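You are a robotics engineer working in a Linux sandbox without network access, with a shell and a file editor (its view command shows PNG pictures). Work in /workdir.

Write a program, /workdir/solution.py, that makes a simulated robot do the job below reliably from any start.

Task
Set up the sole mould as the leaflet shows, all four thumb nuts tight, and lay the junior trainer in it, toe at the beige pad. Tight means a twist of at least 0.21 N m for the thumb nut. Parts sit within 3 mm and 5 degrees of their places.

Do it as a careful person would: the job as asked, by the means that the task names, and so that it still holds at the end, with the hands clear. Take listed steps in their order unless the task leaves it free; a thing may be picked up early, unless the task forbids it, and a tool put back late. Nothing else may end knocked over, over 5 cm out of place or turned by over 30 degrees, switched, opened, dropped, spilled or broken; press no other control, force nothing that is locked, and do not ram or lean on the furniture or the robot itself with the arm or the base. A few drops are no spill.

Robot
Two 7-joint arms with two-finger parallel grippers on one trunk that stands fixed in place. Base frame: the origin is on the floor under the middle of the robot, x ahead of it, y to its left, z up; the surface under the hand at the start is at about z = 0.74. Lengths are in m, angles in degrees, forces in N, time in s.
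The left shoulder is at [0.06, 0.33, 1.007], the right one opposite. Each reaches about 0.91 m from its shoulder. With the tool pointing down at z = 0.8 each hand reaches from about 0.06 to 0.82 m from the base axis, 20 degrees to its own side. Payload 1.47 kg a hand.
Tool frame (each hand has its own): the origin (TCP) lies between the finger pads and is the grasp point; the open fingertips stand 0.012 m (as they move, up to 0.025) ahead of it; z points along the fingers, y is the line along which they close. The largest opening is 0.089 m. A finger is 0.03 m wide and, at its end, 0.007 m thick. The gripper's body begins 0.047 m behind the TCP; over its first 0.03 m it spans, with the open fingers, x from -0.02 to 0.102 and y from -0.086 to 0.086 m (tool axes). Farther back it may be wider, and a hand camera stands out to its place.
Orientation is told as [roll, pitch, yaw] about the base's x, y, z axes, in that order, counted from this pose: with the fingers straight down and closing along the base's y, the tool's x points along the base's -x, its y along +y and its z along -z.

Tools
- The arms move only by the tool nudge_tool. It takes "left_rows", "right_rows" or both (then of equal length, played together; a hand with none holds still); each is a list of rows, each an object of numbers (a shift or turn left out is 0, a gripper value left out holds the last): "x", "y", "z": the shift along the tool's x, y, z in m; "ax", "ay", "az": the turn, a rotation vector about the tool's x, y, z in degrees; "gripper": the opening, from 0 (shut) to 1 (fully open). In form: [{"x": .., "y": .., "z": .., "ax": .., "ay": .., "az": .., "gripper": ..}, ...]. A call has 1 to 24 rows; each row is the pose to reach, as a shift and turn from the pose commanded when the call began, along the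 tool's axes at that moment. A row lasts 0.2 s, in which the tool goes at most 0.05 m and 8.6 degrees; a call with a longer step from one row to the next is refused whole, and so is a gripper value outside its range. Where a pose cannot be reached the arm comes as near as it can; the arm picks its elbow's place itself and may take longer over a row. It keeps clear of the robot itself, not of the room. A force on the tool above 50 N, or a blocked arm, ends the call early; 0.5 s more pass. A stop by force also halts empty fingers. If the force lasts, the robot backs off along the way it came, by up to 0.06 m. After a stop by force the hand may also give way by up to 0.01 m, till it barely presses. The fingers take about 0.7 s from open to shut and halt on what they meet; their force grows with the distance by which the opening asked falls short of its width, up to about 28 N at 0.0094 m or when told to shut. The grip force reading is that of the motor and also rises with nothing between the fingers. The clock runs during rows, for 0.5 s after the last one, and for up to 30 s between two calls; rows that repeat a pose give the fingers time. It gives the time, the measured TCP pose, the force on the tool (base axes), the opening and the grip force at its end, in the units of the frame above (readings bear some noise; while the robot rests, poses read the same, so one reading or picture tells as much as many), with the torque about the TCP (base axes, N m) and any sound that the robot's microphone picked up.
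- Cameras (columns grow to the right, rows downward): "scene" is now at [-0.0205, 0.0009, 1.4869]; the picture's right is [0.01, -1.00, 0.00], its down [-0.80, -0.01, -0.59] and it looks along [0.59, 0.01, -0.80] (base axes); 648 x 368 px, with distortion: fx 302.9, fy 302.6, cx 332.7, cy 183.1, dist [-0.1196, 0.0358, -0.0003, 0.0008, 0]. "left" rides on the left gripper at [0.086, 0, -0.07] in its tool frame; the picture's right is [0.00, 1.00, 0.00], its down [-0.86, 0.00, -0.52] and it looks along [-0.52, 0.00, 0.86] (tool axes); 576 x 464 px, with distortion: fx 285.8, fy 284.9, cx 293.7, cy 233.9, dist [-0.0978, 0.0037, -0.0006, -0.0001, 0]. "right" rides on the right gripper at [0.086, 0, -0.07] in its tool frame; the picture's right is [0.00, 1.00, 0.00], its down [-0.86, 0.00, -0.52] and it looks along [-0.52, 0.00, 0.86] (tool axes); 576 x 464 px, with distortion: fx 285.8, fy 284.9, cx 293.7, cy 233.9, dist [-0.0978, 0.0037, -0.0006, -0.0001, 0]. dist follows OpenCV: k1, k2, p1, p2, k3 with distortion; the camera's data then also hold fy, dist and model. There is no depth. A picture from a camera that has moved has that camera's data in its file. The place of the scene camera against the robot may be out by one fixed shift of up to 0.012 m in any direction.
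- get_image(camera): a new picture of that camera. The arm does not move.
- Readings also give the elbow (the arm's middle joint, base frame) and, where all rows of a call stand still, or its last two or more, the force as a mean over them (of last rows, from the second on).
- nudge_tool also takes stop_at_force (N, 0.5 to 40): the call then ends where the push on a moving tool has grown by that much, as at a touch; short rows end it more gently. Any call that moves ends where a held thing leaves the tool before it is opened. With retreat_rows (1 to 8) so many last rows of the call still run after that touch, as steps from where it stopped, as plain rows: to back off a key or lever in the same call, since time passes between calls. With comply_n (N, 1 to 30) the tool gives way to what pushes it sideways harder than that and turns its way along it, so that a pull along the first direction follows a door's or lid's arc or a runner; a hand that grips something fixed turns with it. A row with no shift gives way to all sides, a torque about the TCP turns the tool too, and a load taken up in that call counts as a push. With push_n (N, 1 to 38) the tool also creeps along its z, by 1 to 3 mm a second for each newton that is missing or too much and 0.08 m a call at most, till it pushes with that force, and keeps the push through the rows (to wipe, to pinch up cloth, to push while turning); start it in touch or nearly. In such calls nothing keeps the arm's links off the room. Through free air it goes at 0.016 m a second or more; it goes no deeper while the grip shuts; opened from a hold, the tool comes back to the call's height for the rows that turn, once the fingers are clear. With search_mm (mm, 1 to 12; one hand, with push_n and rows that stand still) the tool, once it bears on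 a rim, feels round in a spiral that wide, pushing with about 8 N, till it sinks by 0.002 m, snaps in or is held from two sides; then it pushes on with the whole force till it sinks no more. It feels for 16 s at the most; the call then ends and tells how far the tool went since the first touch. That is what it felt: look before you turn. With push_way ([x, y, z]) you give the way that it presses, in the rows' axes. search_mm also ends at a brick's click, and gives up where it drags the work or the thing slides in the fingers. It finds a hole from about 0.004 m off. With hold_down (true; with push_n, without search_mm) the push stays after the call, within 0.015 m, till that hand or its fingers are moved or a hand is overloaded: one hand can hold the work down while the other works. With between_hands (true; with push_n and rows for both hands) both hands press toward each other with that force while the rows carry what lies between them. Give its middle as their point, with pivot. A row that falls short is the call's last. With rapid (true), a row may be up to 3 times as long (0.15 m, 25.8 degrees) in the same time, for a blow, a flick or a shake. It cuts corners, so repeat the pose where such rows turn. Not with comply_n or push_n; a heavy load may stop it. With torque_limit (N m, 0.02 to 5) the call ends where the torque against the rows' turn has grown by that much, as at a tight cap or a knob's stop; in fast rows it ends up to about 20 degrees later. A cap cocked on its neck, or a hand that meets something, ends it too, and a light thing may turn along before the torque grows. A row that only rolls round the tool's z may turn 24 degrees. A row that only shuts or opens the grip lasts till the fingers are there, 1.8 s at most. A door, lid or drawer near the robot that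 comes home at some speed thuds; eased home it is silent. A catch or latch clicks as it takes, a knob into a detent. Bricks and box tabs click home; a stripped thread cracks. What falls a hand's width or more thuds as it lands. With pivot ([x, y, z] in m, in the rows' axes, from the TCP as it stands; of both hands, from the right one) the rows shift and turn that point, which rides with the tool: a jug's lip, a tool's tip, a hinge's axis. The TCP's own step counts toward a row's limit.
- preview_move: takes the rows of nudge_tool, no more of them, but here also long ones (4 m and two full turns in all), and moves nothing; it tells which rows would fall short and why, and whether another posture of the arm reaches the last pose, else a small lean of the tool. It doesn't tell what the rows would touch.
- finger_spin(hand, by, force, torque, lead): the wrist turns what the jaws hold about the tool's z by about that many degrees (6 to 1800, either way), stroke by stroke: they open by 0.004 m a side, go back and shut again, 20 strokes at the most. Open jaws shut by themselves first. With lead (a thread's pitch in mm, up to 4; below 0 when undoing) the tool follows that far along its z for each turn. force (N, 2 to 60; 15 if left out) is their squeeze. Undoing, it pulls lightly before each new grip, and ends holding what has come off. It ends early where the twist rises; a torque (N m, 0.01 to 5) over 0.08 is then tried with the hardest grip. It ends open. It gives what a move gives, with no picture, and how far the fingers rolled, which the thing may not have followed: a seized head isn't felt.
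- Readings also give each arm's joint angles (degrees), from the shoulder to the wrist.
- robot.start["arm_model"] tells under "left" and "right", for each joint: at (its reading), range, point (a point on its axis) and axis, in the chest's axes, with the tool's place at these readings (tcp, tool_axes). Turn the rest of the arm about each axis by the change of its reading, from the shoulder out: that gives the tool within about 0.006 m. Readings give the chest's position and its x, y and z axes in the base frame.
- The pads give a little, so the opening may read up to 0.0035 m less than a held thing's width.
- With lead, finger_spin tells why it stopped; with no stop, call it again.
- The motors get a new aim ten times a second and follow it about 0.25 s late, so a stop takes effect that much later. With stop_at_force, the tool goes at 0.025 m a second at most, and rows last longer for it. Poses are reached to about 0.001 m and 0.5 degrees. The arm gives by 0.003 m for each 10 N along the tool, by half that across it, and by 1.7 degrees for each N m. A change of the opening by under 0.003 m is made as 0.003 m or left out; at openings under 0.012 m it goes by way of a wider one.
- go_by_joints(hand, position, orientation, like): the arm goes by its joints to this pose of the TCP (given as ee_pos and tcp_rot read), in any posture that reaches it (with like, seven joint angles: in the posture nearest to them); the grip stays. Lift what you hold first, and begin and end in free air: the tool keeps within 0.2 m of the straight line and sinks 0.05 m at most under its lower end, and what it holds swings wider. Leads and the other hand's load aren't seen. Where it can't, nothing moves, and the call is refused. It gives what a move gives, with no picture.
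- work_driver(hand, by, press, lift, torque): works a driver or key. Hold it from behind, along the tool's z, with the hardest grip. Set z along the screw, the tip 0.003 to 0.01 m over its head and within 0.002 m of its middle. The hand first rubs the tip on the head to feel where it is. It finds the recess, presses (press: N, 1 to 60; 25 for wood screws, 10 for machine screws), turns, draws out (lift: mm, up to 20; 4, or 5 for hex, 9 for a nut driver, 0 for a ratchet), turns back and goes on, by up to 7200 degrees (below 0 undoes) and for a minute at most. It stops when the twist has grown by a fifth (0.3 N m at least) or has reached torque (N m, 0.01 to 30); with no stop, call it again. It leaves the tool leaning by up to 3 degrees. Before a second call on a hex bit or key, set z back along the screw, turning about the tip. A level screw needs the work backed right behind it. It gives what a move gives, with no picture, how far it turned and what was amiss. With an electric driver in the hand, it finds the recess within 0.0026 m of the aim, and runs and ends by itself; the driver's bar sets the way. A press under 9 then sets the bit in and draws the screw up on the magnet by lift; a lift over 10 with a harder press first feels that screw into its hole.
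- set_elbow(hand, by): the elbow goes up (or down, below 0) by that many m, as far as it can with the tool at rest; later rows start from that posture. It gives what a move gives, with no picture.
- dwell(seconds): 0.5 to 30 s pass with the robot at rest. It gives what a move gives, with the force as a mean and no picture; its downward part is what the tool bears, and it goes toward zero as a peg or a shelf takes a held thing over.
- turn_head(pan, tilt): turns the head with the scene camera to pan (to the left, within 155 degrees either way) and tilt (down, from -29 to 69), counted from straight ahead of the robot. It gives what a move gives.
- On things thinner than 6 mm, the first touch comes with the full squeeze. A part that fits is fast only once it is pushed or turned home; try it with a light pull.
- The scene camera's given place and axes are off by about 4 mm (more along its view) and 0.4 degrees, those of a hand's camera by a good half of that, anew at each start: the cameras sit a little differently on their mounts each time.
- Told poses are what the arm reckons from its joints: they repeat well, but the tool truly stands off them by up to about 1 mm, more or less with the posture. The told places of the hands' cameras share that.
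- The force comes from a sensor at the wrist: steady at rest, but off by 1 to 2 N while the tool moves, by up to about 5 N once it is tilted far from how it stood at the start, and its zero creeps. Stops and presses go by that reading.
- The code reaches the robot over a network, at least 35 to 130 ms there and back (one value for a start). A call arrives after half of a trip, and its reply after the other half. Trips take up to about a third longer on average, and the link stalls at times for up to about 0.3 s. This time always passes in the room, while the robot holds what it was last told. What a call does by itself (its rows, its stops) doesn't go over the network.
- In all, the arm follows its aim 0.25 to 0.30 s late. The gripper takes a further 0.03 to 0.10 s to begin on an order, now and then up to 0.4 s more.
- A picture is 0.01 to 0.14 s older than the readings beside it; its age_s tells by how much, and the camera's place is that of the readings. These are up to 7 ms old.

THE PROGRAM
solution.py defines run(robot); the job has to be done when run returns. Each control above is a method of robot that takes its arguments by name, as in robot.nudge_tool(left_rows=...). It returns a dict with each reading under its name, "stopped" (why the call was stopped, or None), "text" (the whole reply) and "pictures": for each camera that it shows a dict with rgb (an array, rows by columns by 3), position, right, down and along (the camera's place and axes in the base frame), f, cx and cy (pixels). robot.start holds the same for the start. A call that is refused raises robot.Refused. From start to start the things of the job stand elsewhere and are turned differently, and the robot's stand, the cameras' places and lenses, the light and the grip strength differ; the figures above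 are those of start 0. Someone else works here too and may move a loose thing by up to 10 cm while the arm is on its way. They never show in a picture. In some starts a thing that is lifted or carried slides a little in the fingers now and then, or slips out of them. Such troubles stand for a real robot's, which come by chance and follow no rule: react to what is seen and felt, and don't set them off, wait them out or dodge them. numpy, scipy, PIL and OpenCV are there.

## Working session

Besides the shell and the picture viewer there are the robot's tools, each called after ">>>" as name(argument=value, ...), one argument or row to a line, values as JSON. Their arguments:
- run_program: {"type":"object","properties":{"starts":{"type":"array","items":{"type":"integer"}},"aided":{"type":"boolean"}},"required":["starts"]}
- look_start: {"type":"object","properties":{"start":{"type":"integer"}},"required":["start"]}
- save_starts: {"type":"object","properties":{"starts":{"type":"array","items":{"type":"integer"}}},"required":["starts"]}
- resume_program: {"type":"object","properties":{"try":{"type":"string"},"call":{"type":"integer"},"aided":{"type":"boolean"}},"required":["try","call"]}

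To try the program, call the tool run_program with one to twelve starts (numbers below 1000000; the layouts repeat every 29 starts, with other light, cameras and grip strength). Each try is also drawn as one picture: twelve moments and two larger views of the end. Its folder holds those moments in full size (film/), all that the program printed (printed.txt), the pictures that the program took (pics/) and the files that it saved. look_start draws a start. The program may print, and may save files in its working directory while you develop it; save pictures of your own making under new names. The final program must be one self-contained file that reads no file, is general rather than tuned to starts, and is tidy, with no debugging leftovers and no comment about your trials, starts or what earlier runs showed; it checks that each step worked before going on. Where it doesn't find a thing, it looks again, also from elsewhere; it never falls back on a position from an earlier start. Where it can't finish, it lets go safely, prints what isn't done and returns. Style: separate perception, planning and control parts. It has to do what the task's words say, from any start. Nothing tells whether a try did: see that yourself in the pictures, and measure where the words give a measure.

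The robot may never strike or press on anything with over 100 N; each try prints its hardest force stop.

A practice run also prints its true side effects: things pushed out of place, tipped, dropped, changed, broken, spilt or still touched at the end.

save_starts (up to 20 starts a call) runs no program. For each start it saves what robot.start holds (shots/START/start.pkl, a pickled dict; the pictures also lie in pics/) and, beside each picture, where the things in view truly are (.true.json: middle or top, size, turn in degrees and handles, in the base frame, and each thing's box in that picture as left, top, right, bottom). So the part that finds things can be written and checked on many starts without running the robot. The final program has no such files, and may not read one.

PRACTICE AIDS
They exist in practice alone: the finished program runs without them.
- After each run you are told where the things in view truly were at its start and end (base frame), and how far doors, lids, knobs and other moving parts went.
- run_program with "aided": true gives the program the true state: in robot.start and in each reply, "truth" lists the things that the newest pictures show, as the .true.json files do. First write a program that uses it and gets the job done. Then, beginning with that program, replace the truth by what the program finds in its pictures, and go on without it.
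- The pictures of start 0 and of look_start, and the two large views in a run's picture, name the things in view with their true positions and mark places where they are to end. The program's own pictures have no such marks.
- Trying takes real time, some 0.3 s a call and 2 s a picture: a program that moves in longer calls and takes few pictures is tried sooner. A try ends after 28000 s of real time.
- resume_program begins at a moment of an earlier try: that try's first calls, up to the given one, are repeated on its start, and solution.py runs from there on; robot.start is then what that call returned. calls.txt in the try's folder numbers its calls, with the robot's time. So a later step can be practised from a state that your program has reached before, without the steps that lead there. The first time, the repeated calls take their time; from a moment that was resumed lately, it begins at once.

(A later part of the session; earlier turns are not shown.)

```bash
cd /workdir/dev; cat parts/f_control.py parts/g_job.py
```

```text
# ======================================================================================
# Control
# ======================================================================================

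ROW_NAMES = ("x", "y", "z", "ax", "ay", "az")
MOST_ROWS = 24
TOUCH = 4.5             # N, ends a guarded move
TIGHTENING = (0.3, 0.3, 0.28, 0.28, 0.26, 0.26, 0.25, 0.25)     # N m; less each time for fingers that slip


class Mishap(Exception):
    """A step went wrong in a way that a new look and another try may put right."""


class Arm:
    """One arm with its gripper and camera."""

    def __init__(self, robot, hand):
        self.robot, self.hand, self.readings = robot, hand, robot.start
        self.aim = self.pose          # the pose last commanded
        self.mount = np.eye(4)        # the camera's true pose against its told one
        self.table_colour = None

    def reading(self, name):
        return np.asarray(self.readings[f"{self.hand}_{name}"], float)

    @property
    def pose(self):
        rotation = Rotation.from_euler("xyz", self.reading("tcp_rot"), degrees=True).as_matrix()
        return make_pose(self.reading("ee_pos"), rotation @ HAND_DOWN)

    @property
    def opening(self):
        return float(self.reading("gripper_width"))

    @property
    def gripping(self):
        """Whether there is anything between fingers that were told to shut."""
        return self.opening > 0.004

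    @property
    def roll(self):
        """The wrist's roll, counted on the same side of its seam as the last joint."""
        joint = -side_of(self.hand) * self.reading("joint angles")[6]
        return joint + wrap(posture(self.hand, self.aim)[2] - joint)

    def twist(self, point):
        """The torque on the tool about the upright line through the point."""
        return (self.reading("ft_torque") + np.cross(self.pose[:3, 3] - point, self.reading("force")))[2]

    def look(self):
        picture = self.robot.get_image(camera=self.hand)["pictures"][self.hand]
        return View(picture, self.opening, self.mount, self.table_colour)

    def look_from(self, pose):
        self.move(pose)
        return self.look()

    def _rows(self, poses, opening):
        steps = [inverse(self.aim) @ pose for pose in poses]
        grip = {} if opening is None else {"gripper": float(np.clip(opening / FULL_OPENING, 0, 1))}
        rows = [dict(zip(ROW_NAMES, np.r_[step[:3, 3], turn_vector(step)].tolist()), **grip) for step in steps]
        return {f"{self.hand}_rows": rows}

    def follow(self, poses, opening=None, **options):
        """Plays the poses as rows and tells whether the tool got to the last."""
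        for first in range(0, len(poses), MOST_ROWS):
            batch = poses[first:first + MOST_ROWS]
            self.readings = self.robot.nudge_tool(**self._rows(batch, opening), **options)
            if self.readings["stopped"]:
                self.aim = self.pose
                return False
            distance, angle = gap(self.pose, batch[-1])
            self.aim = blend(batch[-1], self.pose, 0.3 / max(1, distance / 0.002))
            if distance > 0.008 or angle > 4:
                return False
        return True

    def move(self, *goals, opening=None):
        return self.follow(sweep(self.hand, [self.aim, *goals], self.roll), opening)

    def slide(self, goal, step, opening=None, **options):
        """A straight move in rows no longer than the step."""
        return self.follow(line(self.aim, goal, step), opening, **options)

    def feel(self, goal, step, force=TOUCH):
        """A straight move that ends at a touch."""
        return self.slide(goal, step, stop_at_force=force)

    def grip(self, opening):
        self.follow([self.aim], opening)

    def travel(self, goal, points, obstacles, opening=None):
        """Takes the points on the tool over the obstacles to the goal."""
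        if not self.follow(route(self.hand, self.aim, goal, self.roll, points, obstacles), opening):
            raise Mishap(f"the {self.hand} arm did not get through ({self.readings['stopped']})")

    def lift_elbow(self):
        """In free air, brings an elbow that has swung far aside back over the arm."""
        joints = self.reading("joint angles")
        if abs(joints[2]) > 55:
            offset = self.pose[:3, 3] - SHOULDERS[self.hand]
            inward = -side_of(self.hand) * np.degrees(np.arctan2(offset[1], offset[0]))
            with suppress(self.robot.Refused):
                self.readings = self.robot.go_by_joints(
                    hand=self.hand, position=self.reading("ee_pos").tolist(),
                    orientation=self.reading("tcp_rot").tolist(), like=[inward, 0, 0, 90, 0, 80, 0])
                self.aim = self.pose


class Load:
    """A thing in an arm's grip."""

    def __init__(self, arm, plan):
        self.arm, self.thing = arm, plan.thing
        self.width = arm.opening if plan.grip.skew else plan.grip.width
        miss = inverse(arm.pose) @ plan.pick      # closing fingers take up all of it but that along the pads
        miss = make_pose(miss[:3, 3] * (1, 0, 1), turn(turn_vector(miss) * (0, 1, 0)))
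        self.hold = self.taken = miss @ inverse(plan.grip.pose)       # the thing's pose in the tool frame

    @property
    def pose(self):
        return self.arm.pose @ self.hold

    @property
    def held(self):
        return self.arm.gripping and abs(self.arm.opening - self.width) < 0.004 + 0.15 * self.width

    @property
    def grip(self):
        return Grip(inverse(self.hold), self.width)

    @property
    def points(self):
        return np.vstack([gripper_points(self.width), apply(self.hold, self.thing.shape.underside)])

    def tool_for(self, pose):
        return pose @ inverse(self.hold)

    def measure(self):
        """Sees how the thing sits between the fingers, and tells whether it has slid."""
        tool, squash = self.arm.pose, max(99 - 100 * self.arm.opening / self.width, 0)
        seen, slid = find_held(self.thing.shape, tool @ self.taken, tool, self.arm.look(), squash)
        if not self.held or seen.support < 0.4:
            raise Mishap(f"the {self.thing.shape.name} is not in the fingers as it was taken")
        self.hold, self.thing.pose = inverse(tool) @ seen.pose, seen.pose
        if slid:
            self.taken = self.hold
        return slid

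    def carry(self, pose, obstacles):
        """Takes the thing to a place above the pose from which it can go straight down."""
        points = self.points
        self.arm.travel(lifted_clear(self.tool_for(pose), points, obstacles), points, obstacles)

    def lower(self, goal, entry):
        """Lowers the thing along its guides, giving way to them, and tells how high above the goal it ends."""
        arm, idle, stalls = self.arm, self.arm.reading("force"), 0
        while True:
            before = self.pose[2, 3] - goal[2, 3]
            arm.follow([raised(arm.aim, z - before) for z in descent(before, entry)], stop_at_force=TOUCH)
            height, push = self.pose[2, 3] - goal[2, 3], (arm.reading("force") - idle) * (1, 1, 0)
            stalls += before - height < 0.003
            if stalls == 3 or not self.held or not max(1.8, self.thing.shape.give) * MM < height < entry:
                return height
            arm.slide(shifted(arm.aim, unit(push) * 0.0007 * min(np.linalg.norm(push), 1) + UP * 0.001), 0.002)

    def insert(self, goal, entry):
        """Puts the thing over its guides and down; where it lands on them, it tries a little aside."""
        across = self.tool_for(goal)[:3, 1]
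        along = np.cross(across, UP)
        for x, y in ((0, 0), (1, 0), (-1, 0), (0, 1), (0, -1), (2, 0), (-2, 0), (0, 0)):
            aside = 0.0011 * (x * along + y * across)
            self.arm.slide(self.tool_for(shifted(goal, aside + UP * (entry + HOVER))), 0.01)
            height = self.lower(goal, entry)
            self.measure()
            if max(height, stray(self.thing.shape, self.pose, goal) - 0.002) < max(entry - 0.005, 0.003):
                return
            if height > entry + 0.004:
                break
            self.arm.slide(raised(self.arm.aim, entry + HOVER - height), 0.01)
        raise Mishap(f"the {self.thing.shape.name} does not go in")

    def let_go(self):
        """Opens the fingers a little and draws them straight up."""
        self.thing.pose = self.pose
        self.arm.grip(max(self.width, self.arm.opening) + RELEASE)
        self.arm.slide(within_reach(self.arm.hand, raised(self.arm.aim, 0.045)), 0.015)


class Spinner:
    """Turns a nut down its stud with the fingers."""

    def __init__(self, arm, stud, strokes, opening):
        self.arm, self.stud, self.strokes, self.opening = arm, stud, strokes, opening
        self.angle = 0.0        # of the hand, from the start of a stroke
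        self.turned = 0.0       # of the nut, in all

    def nut_pose(self, further=0.0):
        sunk = min((self.turned + further) / 360 * THREAD_PITCH, (THREAD_START - NUT_DOWN) * MM)
        return raised(self.stud, -sunk)

    def _tool(self, angle, further=0.0):
        return self.nut_pose(further) @ flat_pose(0, 0, 0, -angle) @ self.strokes.grip.pose

    def _swing(self, by, gripping, pace, **options):
        """Turns the hand about the stud at so many degrees a row and tells whether it got all the way."""
        pace = min(pace, 7.5) if self.strokes.grip.lean else pace
        steps = np.linspace(0, by, int(abs(by) / pace) + 2)[1:]
        done = self.arm.follow([self._tool(self.angle + step, step * gripping) for step in steps],
                               rapid=bool(pace > 8), **options)
        reached = -yaw_of(inverse(self.stud) @ self.arm.aim @ inverse(self.strokes.grip.pose))
        made = by / 2 + wrap(reached - self.angle - by / 2)
        self.angle += made
        self.turned += made * gripping
        return done

    def _new_grip(self, squeeze):
        """Opens, goes back by whole flats of the nut and closes again; gives the idle torque reading."""
        self.arm.grip(self.opening)
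        self._swing(-30 * ((self.angle + 5) // 30), gripping=False, pace=20)
        idle = self.arm.twist(self.stud[:3, 3])
        self.arm.grip(squeeze)
        return idle

    def engage(self):
        return self.arm.feel(self._tool(0.0), 0.004)

    def run_down(self):
        """Turns with a light grip until the nut bears on the plate."""
        while self.turned < 3600:
            self._new_grip(self.strokes.grip.width - 0.006)
            free = self._swing(self.strokes.length - self.angle, gripping=True, pace=20, torque_limit=0.1)
            if not free and self.turned > 1500:
                return True
        return False

    def draw_tight(self):
        """Turns on slowly with the hardest grip, until two fresh grips have each met the full torque."""
        met = 0
        for torque in TIGHTENING:
            idle = self._new_grip(0)
            eased = max(idle - self.arm.twist(self.stud[:3, 3]), 0.0)
            by = min(self.strokes.length - self.angle, 60)
            met += not self._swing(by, gripping=True, pace=3, torque_limit=float(torque + eased)) and self.arm.gripping
            if met == 2:
                return True
        return False

    def leave(self):
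        self.arm.grip(self.opening)
        self.arm.slide(within_reach(self.arm.hand, raised(self.arm.aim, 0.04)), 0.015)


# ======================================================================================
# The job
# ======================================================================================


class Stuck(Exception):
    """The job cannot go on."""


class Job:
    def __init__(self, robot):
        self.arms = {hand: Arm(robot, hand) for hand in HANDS}
        self.scene = None
        self.load = None
        self.tight = set()

    def do(self):
        self.survey()
        for shape in STOCK:
            self.search(shape)
        for step in MOULD_STEPS + [NUT_SEATS]:
            self.fill(step)
        for seat in NUT_SEATS:
            self.tighten(seat)
        self.fill(TRAINER_SEATS)

    # ---- getting about

    def go(self, arm, pose, opening=None):
        """Takes an empty hand to the pose, or as far above it as is clear."""
        obstacles = self.scene.obstacles() if self.scene else []
        points = np.vstack([gripper_points(arm.opening), gripper_points(opening or arm.opening)])
        arm.travel(within_reach(arm.hand, lifted_clear(pose, points, obstacles)), points, obstacles, opening)

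    def park(self, arm):
        if gap(arm.pose, parking_pose(arm.hand))[0] > 0.02:
            self.go(arm, parking_pose(arm.hand))
            arm.lift_elbow()

    def use(self, hand):
        """The arm of this hand, with the other one out of its way."""
        for arm in self.arms.values():
            if arm.hand != hand or abs(arm.reading("joint angles")[2]) > 70:
                self.park(arm)
        return self.arms[hand]

    # ---- looking

    def survey(self):
        """Looks the table over with both hands, and sets each camera right against the mould."""
        views, moulds = [], {}
        for hand in HANDS:
            arm = self.use(hand)
            wide = [arm.look_from(pose) for pose in survey_poses(hand)]
            arm.table_colour = np.median([view.table_colour for view in wide], axis=0)
            rough = (moulds.get(HANDS[0]) or self.seek_mould(arm, wide)).pose
            close = [arm.look_from(pose) for pose in calibration_poses(hand, apply(rough, UP * MOULD.top))]
            useful = [view for view in wide + close if judge(MOULD, rough, [view]).shown > 0.55]
            arm.mount, moulds[hand] = calibrate(useful, rough)
            if moulds[hand].support < FAIR_SUPPORT:
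                raise Stuck("the mould could not be measured")
            for view in wide:
                view.pose = view.told @ arm.mount
            views += wide
        self.scene = Scene(views, moulds)

    @staticmethod
    def seek_mould(arm, views):
        elsewhere = (arm.look_from(camera_above(x, y, 0.38, 90 * side_of(arm.hand)))
                     for x, y in ((0.6, 0.02), (0.55, -0.12), (0.5, 0.25)))
        for view in itertools.chain(views[::-1], elsewhere):
            if mould := find_mould(view):
                return mould
        raise Stuck("the mould was not found")

    def look_round(self, hand, poses):
        """Pictures from those of the poses that the hand gets to."""
        for pose in poses:
            arm = self.use(hand)
            with suppress(Mishap):
                self.go(arm, pose, FULL_OPENING)
            yield arm.look()

    def search(self, shape, last_seen=None, seats=()):
        """Looks for missing things of this shape: where one was last seen, then all over the table."""
        hands = sorted(HANDS, key=lambda hand: last_seen is not None and last_seen[1] * side_of(hand) < 0)
        tours = [] if last_seen is None else [(hands[0], search_poses(hands[0], last_seen))]
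        tours += [(hand, table_poses(hand, close)) for close in (False, True) for hand in hands]
        for hand, poses in tours:
            for view in self.look_round(hand, itertools.takewhile(lambda _: self.scene.missing(shape), poses)):
                self.scene.check_seats(view, hand, seats)
                self.scene.take_in([view])

    # ---- moving the parts

    def fill(self, step):
        """Brings things of one kind into all the seats of this step."""
        shape, barred, last_seen = step[0].shape, set(), None
        for _ in range(2 * len(step) + 8):
            self.search(shape, last_seen, step)
            empty = [seat for seat in step if seat not in self.scene.fitted]
            if not empty:
                return
            rolls = {hand: arm.roll for hand, arm in self.arms.items()}
            plan = plan_transfer(self.scene, empty, rolls, barred)
            if not plan:
                raise Stuck(f"no {shape.name} was found that a hand can take")
            try:
                self.transfer(plan, empty if plan.seat in empty else [plan.seat], barred)
            except Mishap:
                self.empty_hand()
            last_seen = plan.thing.place * (1, 1, 0) + UP * TABLE_Z
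        raise Stuck(f"a {shape.name} could not be put in")

    def transfer(self, plan, seats, barred):
        """One try at taking a thing to a seat; a grip that does not come off is barred."""
        arm, way = self.use(plan.hand), (plan.hand, plan.thing, plan.grip)
        plan = self.close_in(arm, plan, seats)
        barred.add(way)
        if not plan:
            raise Mishap("there is no room for that grip")
        self.take(arm, plan)
        barred.discard(way)
        seat, goal = self.bring(seats)
        self.load.insert(goal, seat.entry)
        if self.release(goal) and seat.entry:
            self.scene.fit(plan.thing, seat, goal)

    def close_in(self, arm, plan, seats):
        """Brings the open fingers just above the thing, looking on the way; gives the plan as it then is."""
        thing = plan.thing
        for back in (0.06, 0.0):
            above = lifted_clear(plan.pick, gripper_points(plan.opening), self.scene.obstacles())
            self.go(arm, above @ make_pose((0, 0, -back)), plan.opening)
            believed = thing.pose
            self.scene.check_up(arm.look(), thing, self.scene.moulds[arm.hand][2, 3])
            if thing not in self.scene.loose or gap(thing.pose, believed)[0] > 0.008:
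                raise Mishap(f"the {thing.shape.name} has been moved")
            plan = plan_grip(self.scene, arm.hand, thing, plan.grip, seats, arm.roll)
            if not plan:
                break
        return plan

    def take(self, arm, plan):
        above = raised(plan.pick, arm.aim[2, 3] - plan.pick[2, 3])
        arm.move(above, opening=plan.opening)
        if arm.feel(plan.pick, 0.004) or arm.pose[2, 3] - plan.pick[2, 3] < 0.002:
            arm.grip(0)
        load = Load(arm, plan)
        if not load.held or arm.opening > plan.opening - 0.003:
            arm.grip(plan.opening)
            arm.slide(above, 0.01)
            raise Mishap(f"the fingers did not close on the {plan.thing.shape.name}")
        self.load = load
        if not arm.slide(raised(arm.aim, LIFT), 0.012) or not load.held:
            raise Mishap(f"the {plan.thing.shape.name} did not come up")

    def bring(self, seats):
        """Carries the load over the best of the seats, as it is held."""
        load, arm = self.load, self.load.arm
        for _ in range(3):
            put = plan_put(self.scene, arm.hand, load.thing, load.grip, seats, arm.roll)
            if not put:
                break
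            _, seat, goal = put
            load.carry(raised(goal, seat.entry + HOVER), self.scene.obstacles(without=load.thing))
            if not load.measure():
                return seat, goal
        raise Mishap(f"the {load.thing.shape.name} cannot be put in as it is held")

    def release(self, pose):
        """Lets the load go and tells whether it rests in this pose; if not, finds out where it is."""
        load, self.load = self.load, None
        load.let_go()
        thing, views = load.thing, [load.arm.look()]
        seen = find_resting(thing.shape, pose, views)
        if not seen:
            views += self.look_round(load.arm.hand, search_poses(load.arm.hand, thing.place))
            seen = find_about(thing.shape, thing.pose, views)
        thing.pose = seen.pose
        if seen.support < FAIR_SUPPORT:
            self.scene.loose.remove(thing)
        return seen.support >= FAIR_SUPPORT and stray(thing.shape, seen.pose, pose) < 0.0045

    def empty_hand(self):
        """Lays what the hand still holds on the table, or else notes that it has gone."""
        load = self.load
        if not load:
            return
        arm, thing, pose = load.arm, load.thing, load.thing.pose
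        with suppress(Mishap):
            if arm.gripping and (put := plan_set_down(self.scene, arm.hand, thing, load.grip, arm.roll)):
                pose = put[2]
                load.carry(pose, self.scene.obstacles(without=thing))
                load.lower(pose, 0.0)
        self.release(pose)

    # ---- the nuts

    def tighten(self, seat):
        """Runs the nut down its stud stroke by stroke and draws it tight."""
        strokes = plan_strokes(self.scene, seat)
        if not strokes:
            raise Stuck("no hand can turn one of the thumb nuts")
        arm, nut = self.use(strokes.hand), self.scene.fitted[seat]
        opening = strokes.grip.width + 0.008
        stud = self.scene.moulds[arm.hand] @ seat.pose @ flat_pose(0, 0, 0, strokes.heading)
        self.go(arm, stud @ strokes.grip.pose, opening)
        spinner = Spinner(arm, stud, strokes, opening)
        if spinner.engage() and spinner.run_down() and spinner.draw_tight():
            self.tight.add(seat)
        spinner.leave()
        nut.pose = spinner.nut_pose()
        if seat not in self.tight:
            raise Stuck("a thumb nut could not be tightened")

    def withdraw(self):
        self.empty_hand()
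        for arm in self.arms.values():
            with suppress(Mishap):
                self.park(arm)

    def left_to_do(self):
        fitted = self.scene.fitted if self.scene else {}
        undone = [f"{seat.shape.name} not in place" for step in MOULD_STEPS + [NUT_SEATS, TRAINER_SEATS]
                  for seat in step if seat not in fitted]
        return undone + ["thumb nut not tight" for seat in NUT_SEATS if seat not in self.tight]


def run(robot):
    job = Job(robot)
    try:
        job.do()
    except (Stuck, Mishap, robot.Refused) as trouble:
        print(f"Stopped: {trouble}.")
    job.withdraw()
    undone = job.left_to_do()
    print("Not done: " + ", ".join(dict.fromkeys(undone)) + "." if undone else "The mould is set up and the trainer lies in it.")
```

```bash
cd /workdir/dev; cat log.py; cat build.py skip.py mkres.py lg.sh ed.py; cat rv.py
```

```text
# ---- DEV LOGGING (not part of the final program)
import time as _t, pickle as _pk, traceback as _tb, os as _os, base64 as _b64, zlib as _z
np.set_printoptions(precision=2,suppress=True,linewidth=220)
_F=open('log.txt','w'); _S={'n':0,'t':0,'truth':{}, 'job':None}
def L(*a): print('[%d %.0fs]'%(_S['n'],_S['t']),*a,file=_F,flush=True)
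def _pp(P): return '%s yaw %.1f tilt %.1f'%(P[:3,3]*1000,yaw_of(P),tilt_of(P))
def _dd(A,B): return '%s %s'%((B[:3,3]-A[:3,3])*1000,turn_vector(B[:3,:3]@A[:3,:3].T))
class _R:
    def __init__(s,r): s.r=r; s.start=r.start; s.Refused=r.Refused
    def __getattr__(s,name):
        def f(**k):
            try: out=getattr(s.r,name)(**k)
            except s.Refused as e:
                _S['n']+=1; L('REFUSED',name,str(e)[:300]); raise
            _S['n']+=1; _S['t']=out.get('time',_S['t'])
            if name=='get_image':
                _S['last']=out.get('truth')
                for t in out.get('truth') or []:
                    if 'centre' in t: _S['truth'].setdefault(t['name'],[]).append((_S['n'],t['centre'],t.get('yaw'),t.get('tilt')))
            elif name!='preview_move':
                h='left' if 'left_rows' in k or k.get('hand')=='left' else 'right'
                rows=k.get(h+'_rows',[]); snd={a:b for a,b in out.items() if 'sound' in a or 'heard' in a or 'microphone' in a}
                _S['n']>1100 and _mi(Exception(),'long'); L('   .',name[:5],h[0],len(rows),{a:b for a,b in k.items() if 'rows' not in a and a!='hand'} or '',np.array(out[h+'_ee_pos'])*1000,'F',out[h+'_force'],'T',out[h+'_ft_torque'],'w',out[h+'_gripper_width'],out[h+'_finger_force'],'j',np.round(out[h+'_joint angles']).astype(int),('STOP '+out['stopped'][:150]) if out['stopped'] else '',('SOUND %s'%snd) if snd else '')
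            return out
        return f
_NM={'sole pad':'brown sole pad'}
def _true(sh,P):
    c=apply(P,UP*sh.top/2); T=[t for t in _S.get('last') or [] if t['name']==_NM.get(sh.name,sh.name) and 'centre' in t]
    if not T: return ''
    t=min(T,key=lambda t:np.linalg.norm(c-t['centre'])); p=360/max(1,sh.symmetry)
    return 'vs truth %s %.1f tilt %s'%((c-t['centre'])*1000,(yaw_of(P)-t['yaw']+p/2)%p-p/2,t.get('tilt'))
def _wrap(owner,name,post=None,pre=None):
    f=owner[name] if isinstance(owner,dict) else getattr(owner,name)
    def g(*a,**k):
        t=_t.process_time(); c=pre(*a,**k) if pre else None
        r=f(*a,**k)
        if post: post(r,c,_t.process_time()-t,*a,**k)
        return r
    if isinstance(owner,dict): owner[name]=g
    else: setattr(owner,name,g)
_G=globals(); _REC=[]
def _rec(kind,shape,view,**k): _REC.append(dict(kind=kind,n=_S['n'],shape=shape.name,pose=view.pose,told=view.told,colour=view.table_colour,opening=_S['opening'],truth=_S.get('last'),**k))
_wrap(Arm,'look',lambda r,c,dt,arm:_S.update(opening=arm.opening))
_wrap(_G,'find_held',lambda r,c,dt,sh,e,tool,v,q:(_rec('held',sh,v,expected=e,tool=tool,got=r[0].pose),L('  held',sh.name,'SLID' if r[1] else '','sup %.2f shown %.2f'%(r[0].support,r[0].shown),np.array(r[0].warp),'d(tool)',_dd(inverse(tool)@e,inverse(tool)@r[0].pose),_true(sh,r[0].pose),'%.1fs'%dt)))
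def _rest(r,c,dt,sh,e,v):
    if _S.get('seats'): return
    _rec('near',sh,v[0],expected=e,got=r.pose if r else e); L('  rest',sh.name,*(('sup %.2f shown %.2f'%(r.support,r.shown),'d',_dd(e,r.pose)) if r else ('NONE',)),'goal',_true(sh,e))
_wrap(_G,'find_resting',_rest)
_wrap(Scene,'check_seats',lambda *a:_S.update(seats=0),lambda *a:_S.update(seats=1))
_wrap(_G,'find_about',lambda r,c,dt,sh,e,v:(_rec('about',sh,v[-1],expected=e,got=r.pose),L('  ABOUT',sh.name,'sup %.2f shown %.2f'%(r.support,r.shown),'d',_dd(e,r.pose),_true(sh,r.pose),'%.1fs'%dt)))
_wrap(Scene,'check_up',lambda r,c,dt,s,v,t,f:(_rec('check',t.shape,v,expected=c[0],got=t.pose),L('  check',t.shape.name,'d',_dd(c[0],t.pose),'sup %.2f'%judge(t.shape,t.pose,[v]).support,_true(t.shape,t.pose),'LOST %s'%[x.shape.name for x in c[1] if x not in s.loose] if any(x not in s.loose for x in c[1]) else '','%.1fs'%dt)),lambda s,v,t,f:(t.pose,list(s.loose)))
_wrap(Scene,'take_in',lambda r,c,dt,s,*a,**k:L('  take_in',[(x.shape.name,_pp(x.pose),round(x.support,2)) for x in s.loose if x not in c] if c else len(s.loose),'missing',{sh.name:s.missing(sh) for sh in STOCK if s.missing(sh)},'%.1fs'%dt),lambda s,*a,**k:list(s.loose))
_wrap(_G,'calibrate',lambda r,c,dt,v,m:L('calib',len(v),r[0][:3,3]*1000,turn_vector(r[0]),_pp(r[1].pose),'%.2f'%r[1].support,'%.1fs'%dt))
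def _state(job):
    sc=job.scene; seats_=[s for st in MOULD_STEPS+[NUT_SEATS,TRAINER_SEATS] for s in st]
    odd=lambda t:(t.shape.name,t.shape.colour,t.shape.height,t.shape.outline,t.shape.bulk,t.pose)
    return dict(moulds=sc.moulds,mould=sc.fixtures[0].pose,fix=[odd(t) for t in sc.fixtures[1:]],rails=[odd(t) for t in sc.rails],table=sc.table,
      loose=[(t.shape.name,t.pose) for t in sc.loose],fitted=[(seats_.index(s),t.pose) for s,t in sc.fitted.items()],tight=[seats_.index(s) for s in job.tight],
      arms={h:(a.mount,a.table_colour) for h,a in job.arms.items()})
def _scene(d):
    sc=Scene.__new__(Scene); seats_=[s for st in MOULD_STEPS+[NUT_SEATS,TRAINER_SEATS] for s in st]; m={s.name:s for s in STOCK}
    odd=lambda n,c,h,o,b,p:Sighting(Shape(n,c,h,o,bulk=b),p)
    sc.moulds=d['moulds']; sc.fixtures=[Sighting(MOULD,d['mould'])]+[odd(*x) for x in d['fix']]; sc.rails=[odd(*x) for x in d['rails']]
    sc.table=d['table']; sc.grid=level_grid((0.3,-0.7),(1.0,0.7),0.004,TABLE_Z)
    sc.loose=[Sighting(m[n],p) for n,p in d['loose']]; sc.fitted={seats_[k]:Sighting(seats_[k].shape,p) for k,p in d['fitted']}
    return sc,{seats_[k] for k in d['tight']}
_ST={}; _MV=[]
_wrap(Arm,'_rows',lambda r,c,dt,a,poses,o:_MV.append(dict(n=_S['n']+1,hand=a.hand,aim=a.aim,before=a.pose,last=poses[-1],rows=len(poses),stopped=a.readings['stopped'])))
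def _snap(*a,**k):
    _ST[_S['n']]=_state(_S['job']); _pk.dump(_ST,open('states.pkl','wb')); _pk.dump(_REC,open('rec.pkl','wb')); _pk.dump(_MV,open('moves.pkl','wb'))
def _plan(p,c,dt,sc,seats_,*a,**kw):
    if not p: return L('PLAN none',seats_[0].shape.name)
    L('PLAN',p.thing.shape.name,p.hand,'at %s lean %d skew %d cost %.1f open +%.0f'%((p.grip.pose[:2,3]*1000).round(),p.grip.lean,p.grip.skew,p.cost,(p.opening-p.grip.width)*1000),_pp(p.thing.pose),'->',_pp(p.goal),'' if p.seat in seats_ else 'RELAY','%.1fs'%dt)
_wrap(_G,'plan_transfer',_plan,_snap)
_wrap(_G,'plan_strokes',lambda r,c,dt,*a:L('STROKES',r and (r.hand,r.grip.lean,r.heading,r.length),'%.1fs'%dt),_snap)
_wrap(Load,'lower',lambda r,c,dt,s,g,e:L('  lower from',c,'to %.1f of %.1f'%(r*1000,e*1000),_dd(g,s.pose)),lambda s,g,e:_dd(g,s.pose))
_wrap(Spinner,'leave',lambda r,c,dt,s:L('  nut turned %.0f'%s.turned))
class _Abort(BaseException): pass
_MOST=10
def _mi(s,*a):
    Exception.__init__(s,*a); L('MISHAP',*a); _S.setdefault('mis',[]).append((_S['n'],a[0][:60]))
    if len(_S['mis'])>_MOST or _S['n']>1000: raise _Abort()
Mishap.__init__=_mi
_wrap(Job,'__init__',lambda r,c,dt,s,*a:_S.update(job=s))
_run=run
def run(robot):
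    t=_t.time(); L('cpus',_os.cpu_count())
    try: _run(_R(robot))
    except BaseException: L(_tb.format_exc()); print(_tb.format_exc()[-400:])
    if _S['job'].scene: _snap()
    _pk.dump(_S['truth'],open('truth.pkl','wb'))
    L('END'); print('t=%.0f calls %d cpu %.0f'%(_S['t'],_S['n'],_t.process_time()),[(n,m[4:40]) for n,m in _S.get('mis',[])[:8]])
import glob,sys
src=''.join(open(f).read() for f in sorted(glob.glob('/workdir/dev/parts/*.py')))
open('/workdir/dev/sol.py','w').write(src.rstrip()+'\n')
if len(sys.argv)>1:
    extra=''.join('\n\n'+open('/workdir/dev/'+f).read() for f in sys.argv[1:] if f!='final')
    open('/workdir/solution.py','w').write(src.rstrip()+'\n'+extra)
# dev: skip a step that fails so that later ones are seen
_fill=Job.fill
def _fill2(self,step):
    try: _fill(self,step)
    except Stuck as e: L('STUCK',e); print('STUCK',e)
Job.fill=_fill2
# mkres.py RUN N : writes res.py, which restores the scene saved at or before call N in place of the survey
import sys,pickle,zlib,base64
ST=pickle.load(open(f'/workdir/runs/{sys.argv[1]}/states.pkl','rb')); k=max(x for x in ST if x<=int(sys.argv[2])); print('state of call',k)
open('res.py','w').write('''_RES=_pk.loads(_z.decompress(_b64.b64decode(%r)))
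def _restore(self):
    self.scene,self.tight=_scene(_RES)
    for h,a in self.arms.items(): a.mount,a.table_colour=_RES['arms'][h]
Job.survey=_restore
'''%base64.b64encode(zlib.compress(pickle.dumps(ST[k]))))
#!/bin/bash
# lg.sh RUN FROM TO [all]
f=/workdir/runs/$1/log.txt
awk -F'[][ ]' -v a=$2 -v b=$3 '$2>=a && $2<=b' $f | { if [ -z "$4" ]; then grep -v '    \. '; else cat; fi; } | sed -E 's/ +/ /g; s/\[ /[/g; s/ \]/]/g; s/ [0-9]+s\]/]/; s/ 0\.[0-9]s$//; s/np.float64//g; s/stop_at_force/saf/; s/the force on the tool changed by as much as was asked.*/force/; s/\. nudge/./' | cut -c1-${W:-190}
def sub(f,a,b,n=1):
    import glob
    p=glob.glob('/workdir/dev/parts/'+f+'_*')[0] if len(f)==1 else '/workdir/dev/'+f; s=open(p).read(); assert s.count(a)>=1,(f,a); assert n==0 or s.count(a)==n,(f,a,s.count(a)); open(p,'w').write(s.replace(a,b))
def between(f,a,b,new):
    import glob
    p=glob.glob('/workdir/dev/parts/'+f+'_*')[0] if len(f)==1 else '/workdir/dev/'+f; s=open(p).read(); assert s.count(a)==1,(a,s.count(a)); i=s.index(a); j=s.index(b,i+1) if b else len(s); open(p,'w').write(s[:i]+new+s[j:])
from t_det import *; from mont import mont; import glob, os
np.set_printoptions(precision=2,suppress=True,linewidth=200)
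SH={s.name:s for s in list(STOCK)+[MOULD]}
def rdir(run): return glob.glob(f'/workdir/runs/{run}*')[0] if not os.path.isdir(f'/workdir/runs/{run}') else f'/workdir/runs/{run}'
def pic(run,n):
    ns=[int(l.split()[0]) for l in open(rdir(run)+'/calls.txt') if 'get_image' in l]
    fs=sorted((f for f in glob.glob(f'{rdir(run)}/pics/*.png') if '/000_' not in f),key=lambda f:int(os.path.basename(f).split('_')[0]))
    f=fs[ns.index(n)-len(ns)]; d=json.load(open(f[:-3]+'json')); d['rgb']=cv2.imread(f)[...,::-1]; return d
def recs(run): return pickle.load(open(f'{rdir(run)}/rec.pkl','rb'))
def view(run,r):
    v=View(pic(run,r['n']),r['opening'],table_colour=r['colour']); v.told=r['told']; v.pose=r['pose']; return v
def crop(v,S,size=330,extra=(),pad=1.5):
    uv=v.project(apply(S[0].pose,S[0].shape.edges[:,:3])); uv=uv[uv[:,0]>-90]; lo,hi=np.maximum(uv.min(0),0),np.minimum(uv.max(0),(576,464))
    c=(lo+hi)/2; h=max((hi-lo).max()/2*pad,30); h=min(h,260); sc=size/2/h
    A=np.array([[sc,0,size/2-c[0]*sc],[0,sc,size/2-c[1]*sc]])
    im=cv2.warpAffine(np.clip(v.image,0,255).astype(np.uint8)[...,::-1],A,(size,size),flags=cv2.INTER_CUBIC)
    for s,col in zip(S,[(0,0,255),(0,255,0),(255,0,255)]):
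        e=s.shape.edges_from(apply(inverse(s.pose),v.pose[:3,3]),True); P=apply(s.pose,e[:,:3])
        for u,w in v.project(P)[v.shows(P)]@A[:,:2].T+A[:,2]: cv2.circle(im,(int(u*16),int(w*16)),14,col,-1,16,4)
    return im
def show(run,ns,size=400,cols=4):
    R={r['n']:r for r in recs(run)}; ims=[]
    for n in ns:
        r=R[n]; v=view(run,r); im=crop(v,[Sighting(SH[r['shape']],r['got']),Sighting(SH[r['shape']],r['expected'])],size)
        cv2.putText(im,'%d %s'%(n,r['kind']),(4,16),0,0.55,(255,255,0),1); ims.append(im)
    cv2.imwrite('/workdir/tmp/a.png',mont(ims,cols))
if __name__=='__main__': show(sys.argv[1],[int(x) for x in sys.argv[2:]],size=int(os.environ.get('SZ',400)),cols=int(os.environ.get('C',4)))
```

```bash
cd /workdir; ls runs | tr '\n' ' '; ls runs/011_start0 runs/014*; cat dev/x_tr.py; cat dev/x_nut.py; cat dev/t22.py
```

```text
002_start1 004_start0 005_start0 006_start0 007_start1 007_start13 007_start20 007_start9 008_start0 008_start13 009_start0 009_start1 009_start13 009_start5 010_start0 010_start1 010_start13 010_start2 010_start5 010_start9 011_start0 011_start10 011_start11 011_start13 011_start20 011_start3 011_start4 011_start6 011_start7 011_start8 012_start0 012_start10 013_start0 014_start0 014_start10 015_start0 016_start20 017_start20 018_start20 019_start20 runs/011_start0:
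calls.txt
film
film.png
log.txt
moves.pkl
pics
printed.txt
rec.pkl
solution.py
states.pkl
truth.pkl

runs/014_start0:
calls.txt
film
film.png
log.txt
pics
printed.txt
solution.py
truth.pkl

runs/014_start10:
calls.txt
film
film.png
log.txt
pics
printed.txt
solution.py
truth.pkl
def _do(self):
    arm=self.use('right')
    wide=[arm.look_from(p) for p in survey_poses('right')[:2]]
    th=Sighting(TRAINER,np.eye(4))
    def mk(x,y,low,lean):
        R=turn((0,lean,0))@HAND_DOWN
        g=[flat_pose(x*MM,y*MM,low*MM,s)@make_pose(UP*(0.015*abs(np.sin(np.radians(lean))))-R[:,2]*0.020,R) for s in (0,180)]
        return min([th.pose@x for x in g],key=lambda p:abs(posture('right',p)[2]))
    def see(tag):
        v=arm.look(); T=[t for t in _S.get('last') or [] if t['name']=='junior trainer']
        L('SEE',tag,[(t['centre'],t['yaw'],t['tilt']) for t in T])
        if tag=='before' and T: th.pose=flat_pose(*T[0]['centre'][:2],TABLE_Z,T[0]['yaw'])
    see('before')
    for x,y,low,lean in ((0.6,-58,90,0),(0.6,-58,86,0),(0.6,-58,82,0),(0.6,-58,78,0),(3,-58,86,0),(-2,-58,86,0),(0.6,-56,86,0),(0.6,-60,86,0),(0.6,-58,84,20)):
        p=mk(x,y,low,lean); up=raised(p,(125-low)*MM)
        arm.move(up,opening=FULL_OPENING)
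        see('before')
        p=mk(x,y,low,lean); up=raised(p,(125-low)*MM); arm.move(up)
        ok=arm.feel(p,0.004); z0=arm.pose[2,3]; f0=arm.reading('force'); t0=arm.reading('ft_torque')
        arm.grip(0)
        rel=inverse(th.pose)@arm.pose
        L('PROBE',x,y,low,lean,'ok',ok,'w %.1f'%(arm.opening*1000),'tip z %.1f'%((rel[2,3]-fingertip(arm.opening))*1000),rel[:2,3]*1000,'F',(arm.reading('force')-f0)@th.pose[:3,:3])
        a=arm.aim; arm.slide(raised(a,0.04),0.012); b=arm.aim; arm.follow([shifted(b,th.pose[:3,:3]@(d*.7,d*.7,0)) for d in (0.04,0.08,0.08,0.04,0,0)]); arm.follow([arm.aim]*3)
        L('LIFTED w %.1f'%(arm.opening*1000),'F',(arm.reading('force')-f0)@th.pose[:3,:3],'T',(arm.reading('ft_torque')-t0)@th.pose[:3,:3])
        see('lifted'); L('was %.1f'%yaw_of(th.pose),th.pose[:2,3]*1000)
        if arm.gripping: arm.feel(a,0.004,8)
        arm.grip(FULL_OPENING); arm.slide(up,0.01)
Job.do=_do
Job.left_to_do=lambda s:[]
def _curve(sp,tag,steps=14,by=2.5):
    arm=sp.arm; P=sp.stud[:3,3]
    def tw(n):
        v=[]
        for _ in range(n): arm.follow([arm.aim]); v.append(arm.twist(P))
        return np.mean(v)
    arm.grip(sp.opening)
    idle=tw(4); arm.grip(0); out=[(0,round(idle-tw(2),3),round(arm.opening*1000,1))]; a0=sp.angle
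    for k in range(steps):
        arm.follow([sp._tool(a0+(k+1)*by)]); sp.angle=a0+(k+1)*by
        out.append((round(-yaw_of(inverse(sp.stud)@arm.pose@inverse(sp.strokes.grip.pose))-a0,1),round(idle-tw(3),3),round(arm.opening*1000,1)))
    L('CURVE',tag,'force',arm.reading('finger_force'),' '.join('%s:%s/%s'%o for o in out))
def _do(self):
    self.survey()
    arm=self.arms['left']; seat=NUT_SEATS[0]; st=plan_strokes(self.scene,seat)
    stud=self.scene.moulds['left']@seat.pose@flat_pose(0,0,0,st.heading)
    sp=Spinner(arm,stud,st,st.grip.width+0.008); sp.turned=3014
    sp.angle=-yaw_of(inverse(stud)@arm.aim@inverse(st.grip.pose))
    def to(sp,a): sp.arm.grip(sp.opening); sp._swing(a-sp.angle,gripping=False,pace=7.5); sp.arm.follow([sp._tool(a)]); sp.angle=a
    def phase(sp):
        W=[]
        for a in range(0,30,5): to(sp,a); sp.arm.grip(0); W.append(sp.arm.opening*1000)
        ph=np.degrees(np.angle(sum((28.1-w)*np.exp(2j*np.pi*a/30) for a,w in zip(range(0,30,5),W))))/12%30
        L('PEAK phase',np.array(W),ph); return ph
    def probe(sp,tag,ph):
        arm=sp.arm; P=sp.stud[:3,3]; out=[]
        for lim in (0.18,0.21,0.24,0.27,0.30,0.33,0.18,0.21,0.24,0.27,0.30,0.33):
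            to(sp,ph); idle=arm.twist(P)
            arm.grip(0); t0=arm.twist(P); w0=arm.opening
            done=arm.follow([sp._tool(ph+s) for s in (3,6,9,12)],torque_limit=lim)
            sp.angle=-yaw_of(inverse(sp.stud)@arm.aim@inverse(sp.strokes.grip.pose))
            out.append('%.2f%+.2f/%.1f:%s%.1f'%(lim,t0-idle,w0*1000,'-' if done else 'S',arm.opening*1000))
        L('PEAK',tag,' '.join(out))
    probe(sp,'far lean 24',phase(sp)); sp.leave()
    seat=NUT_SEATS[2]; st=plan_strokes(self.scene,seat); arm=self.use(st.hand)
    stud=self.scene.moulds[arm.hand]@seat.pose@flat_pose(0,0,0,st.heading)
    self.go(arm,stud@st.grip.pose,st.grip.width+0.008)
    sp=Spinner(arm,stud,st,st.grip.width+0.008); sp.engage(); L('down',sp.run_down(),sp.turned)
    sp.stud=stud@flat_pose(0,0,0,-120); sp.angle-=120
    to(sp,0); arm.grip(0); sp._swing(75,gripping=True,pace=3)
    ph=phase(sp)
    for lean in (0,16,24):
        arm.grip(sp.opening); st.grip=[g for g in grips(NUT)[:len(LEANS)] if g.lean==lean][0]; arm.slide(sp._tool(sp.angle),0.004)
        probe(sp,'lean %d'%lean,ph)
    sp.leave()
Job.do=_do
Job.left_to_do=lambda s:[]
from rv import *; import time
import sol; src=open('log.py').read(); exec(src[src.index('def _scene'):src.index('_ST={}')])
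from t5 import simulate
def first_scene(run,k=0): return _scene(list(pickle.load(open(rdir(run)+'/states.pkl','rb')).values())[k])[0]
if __name__=='__main__':
  for run in sys.argv[1:]:
    print(run); simulate(first_scene(run),say=False)
```

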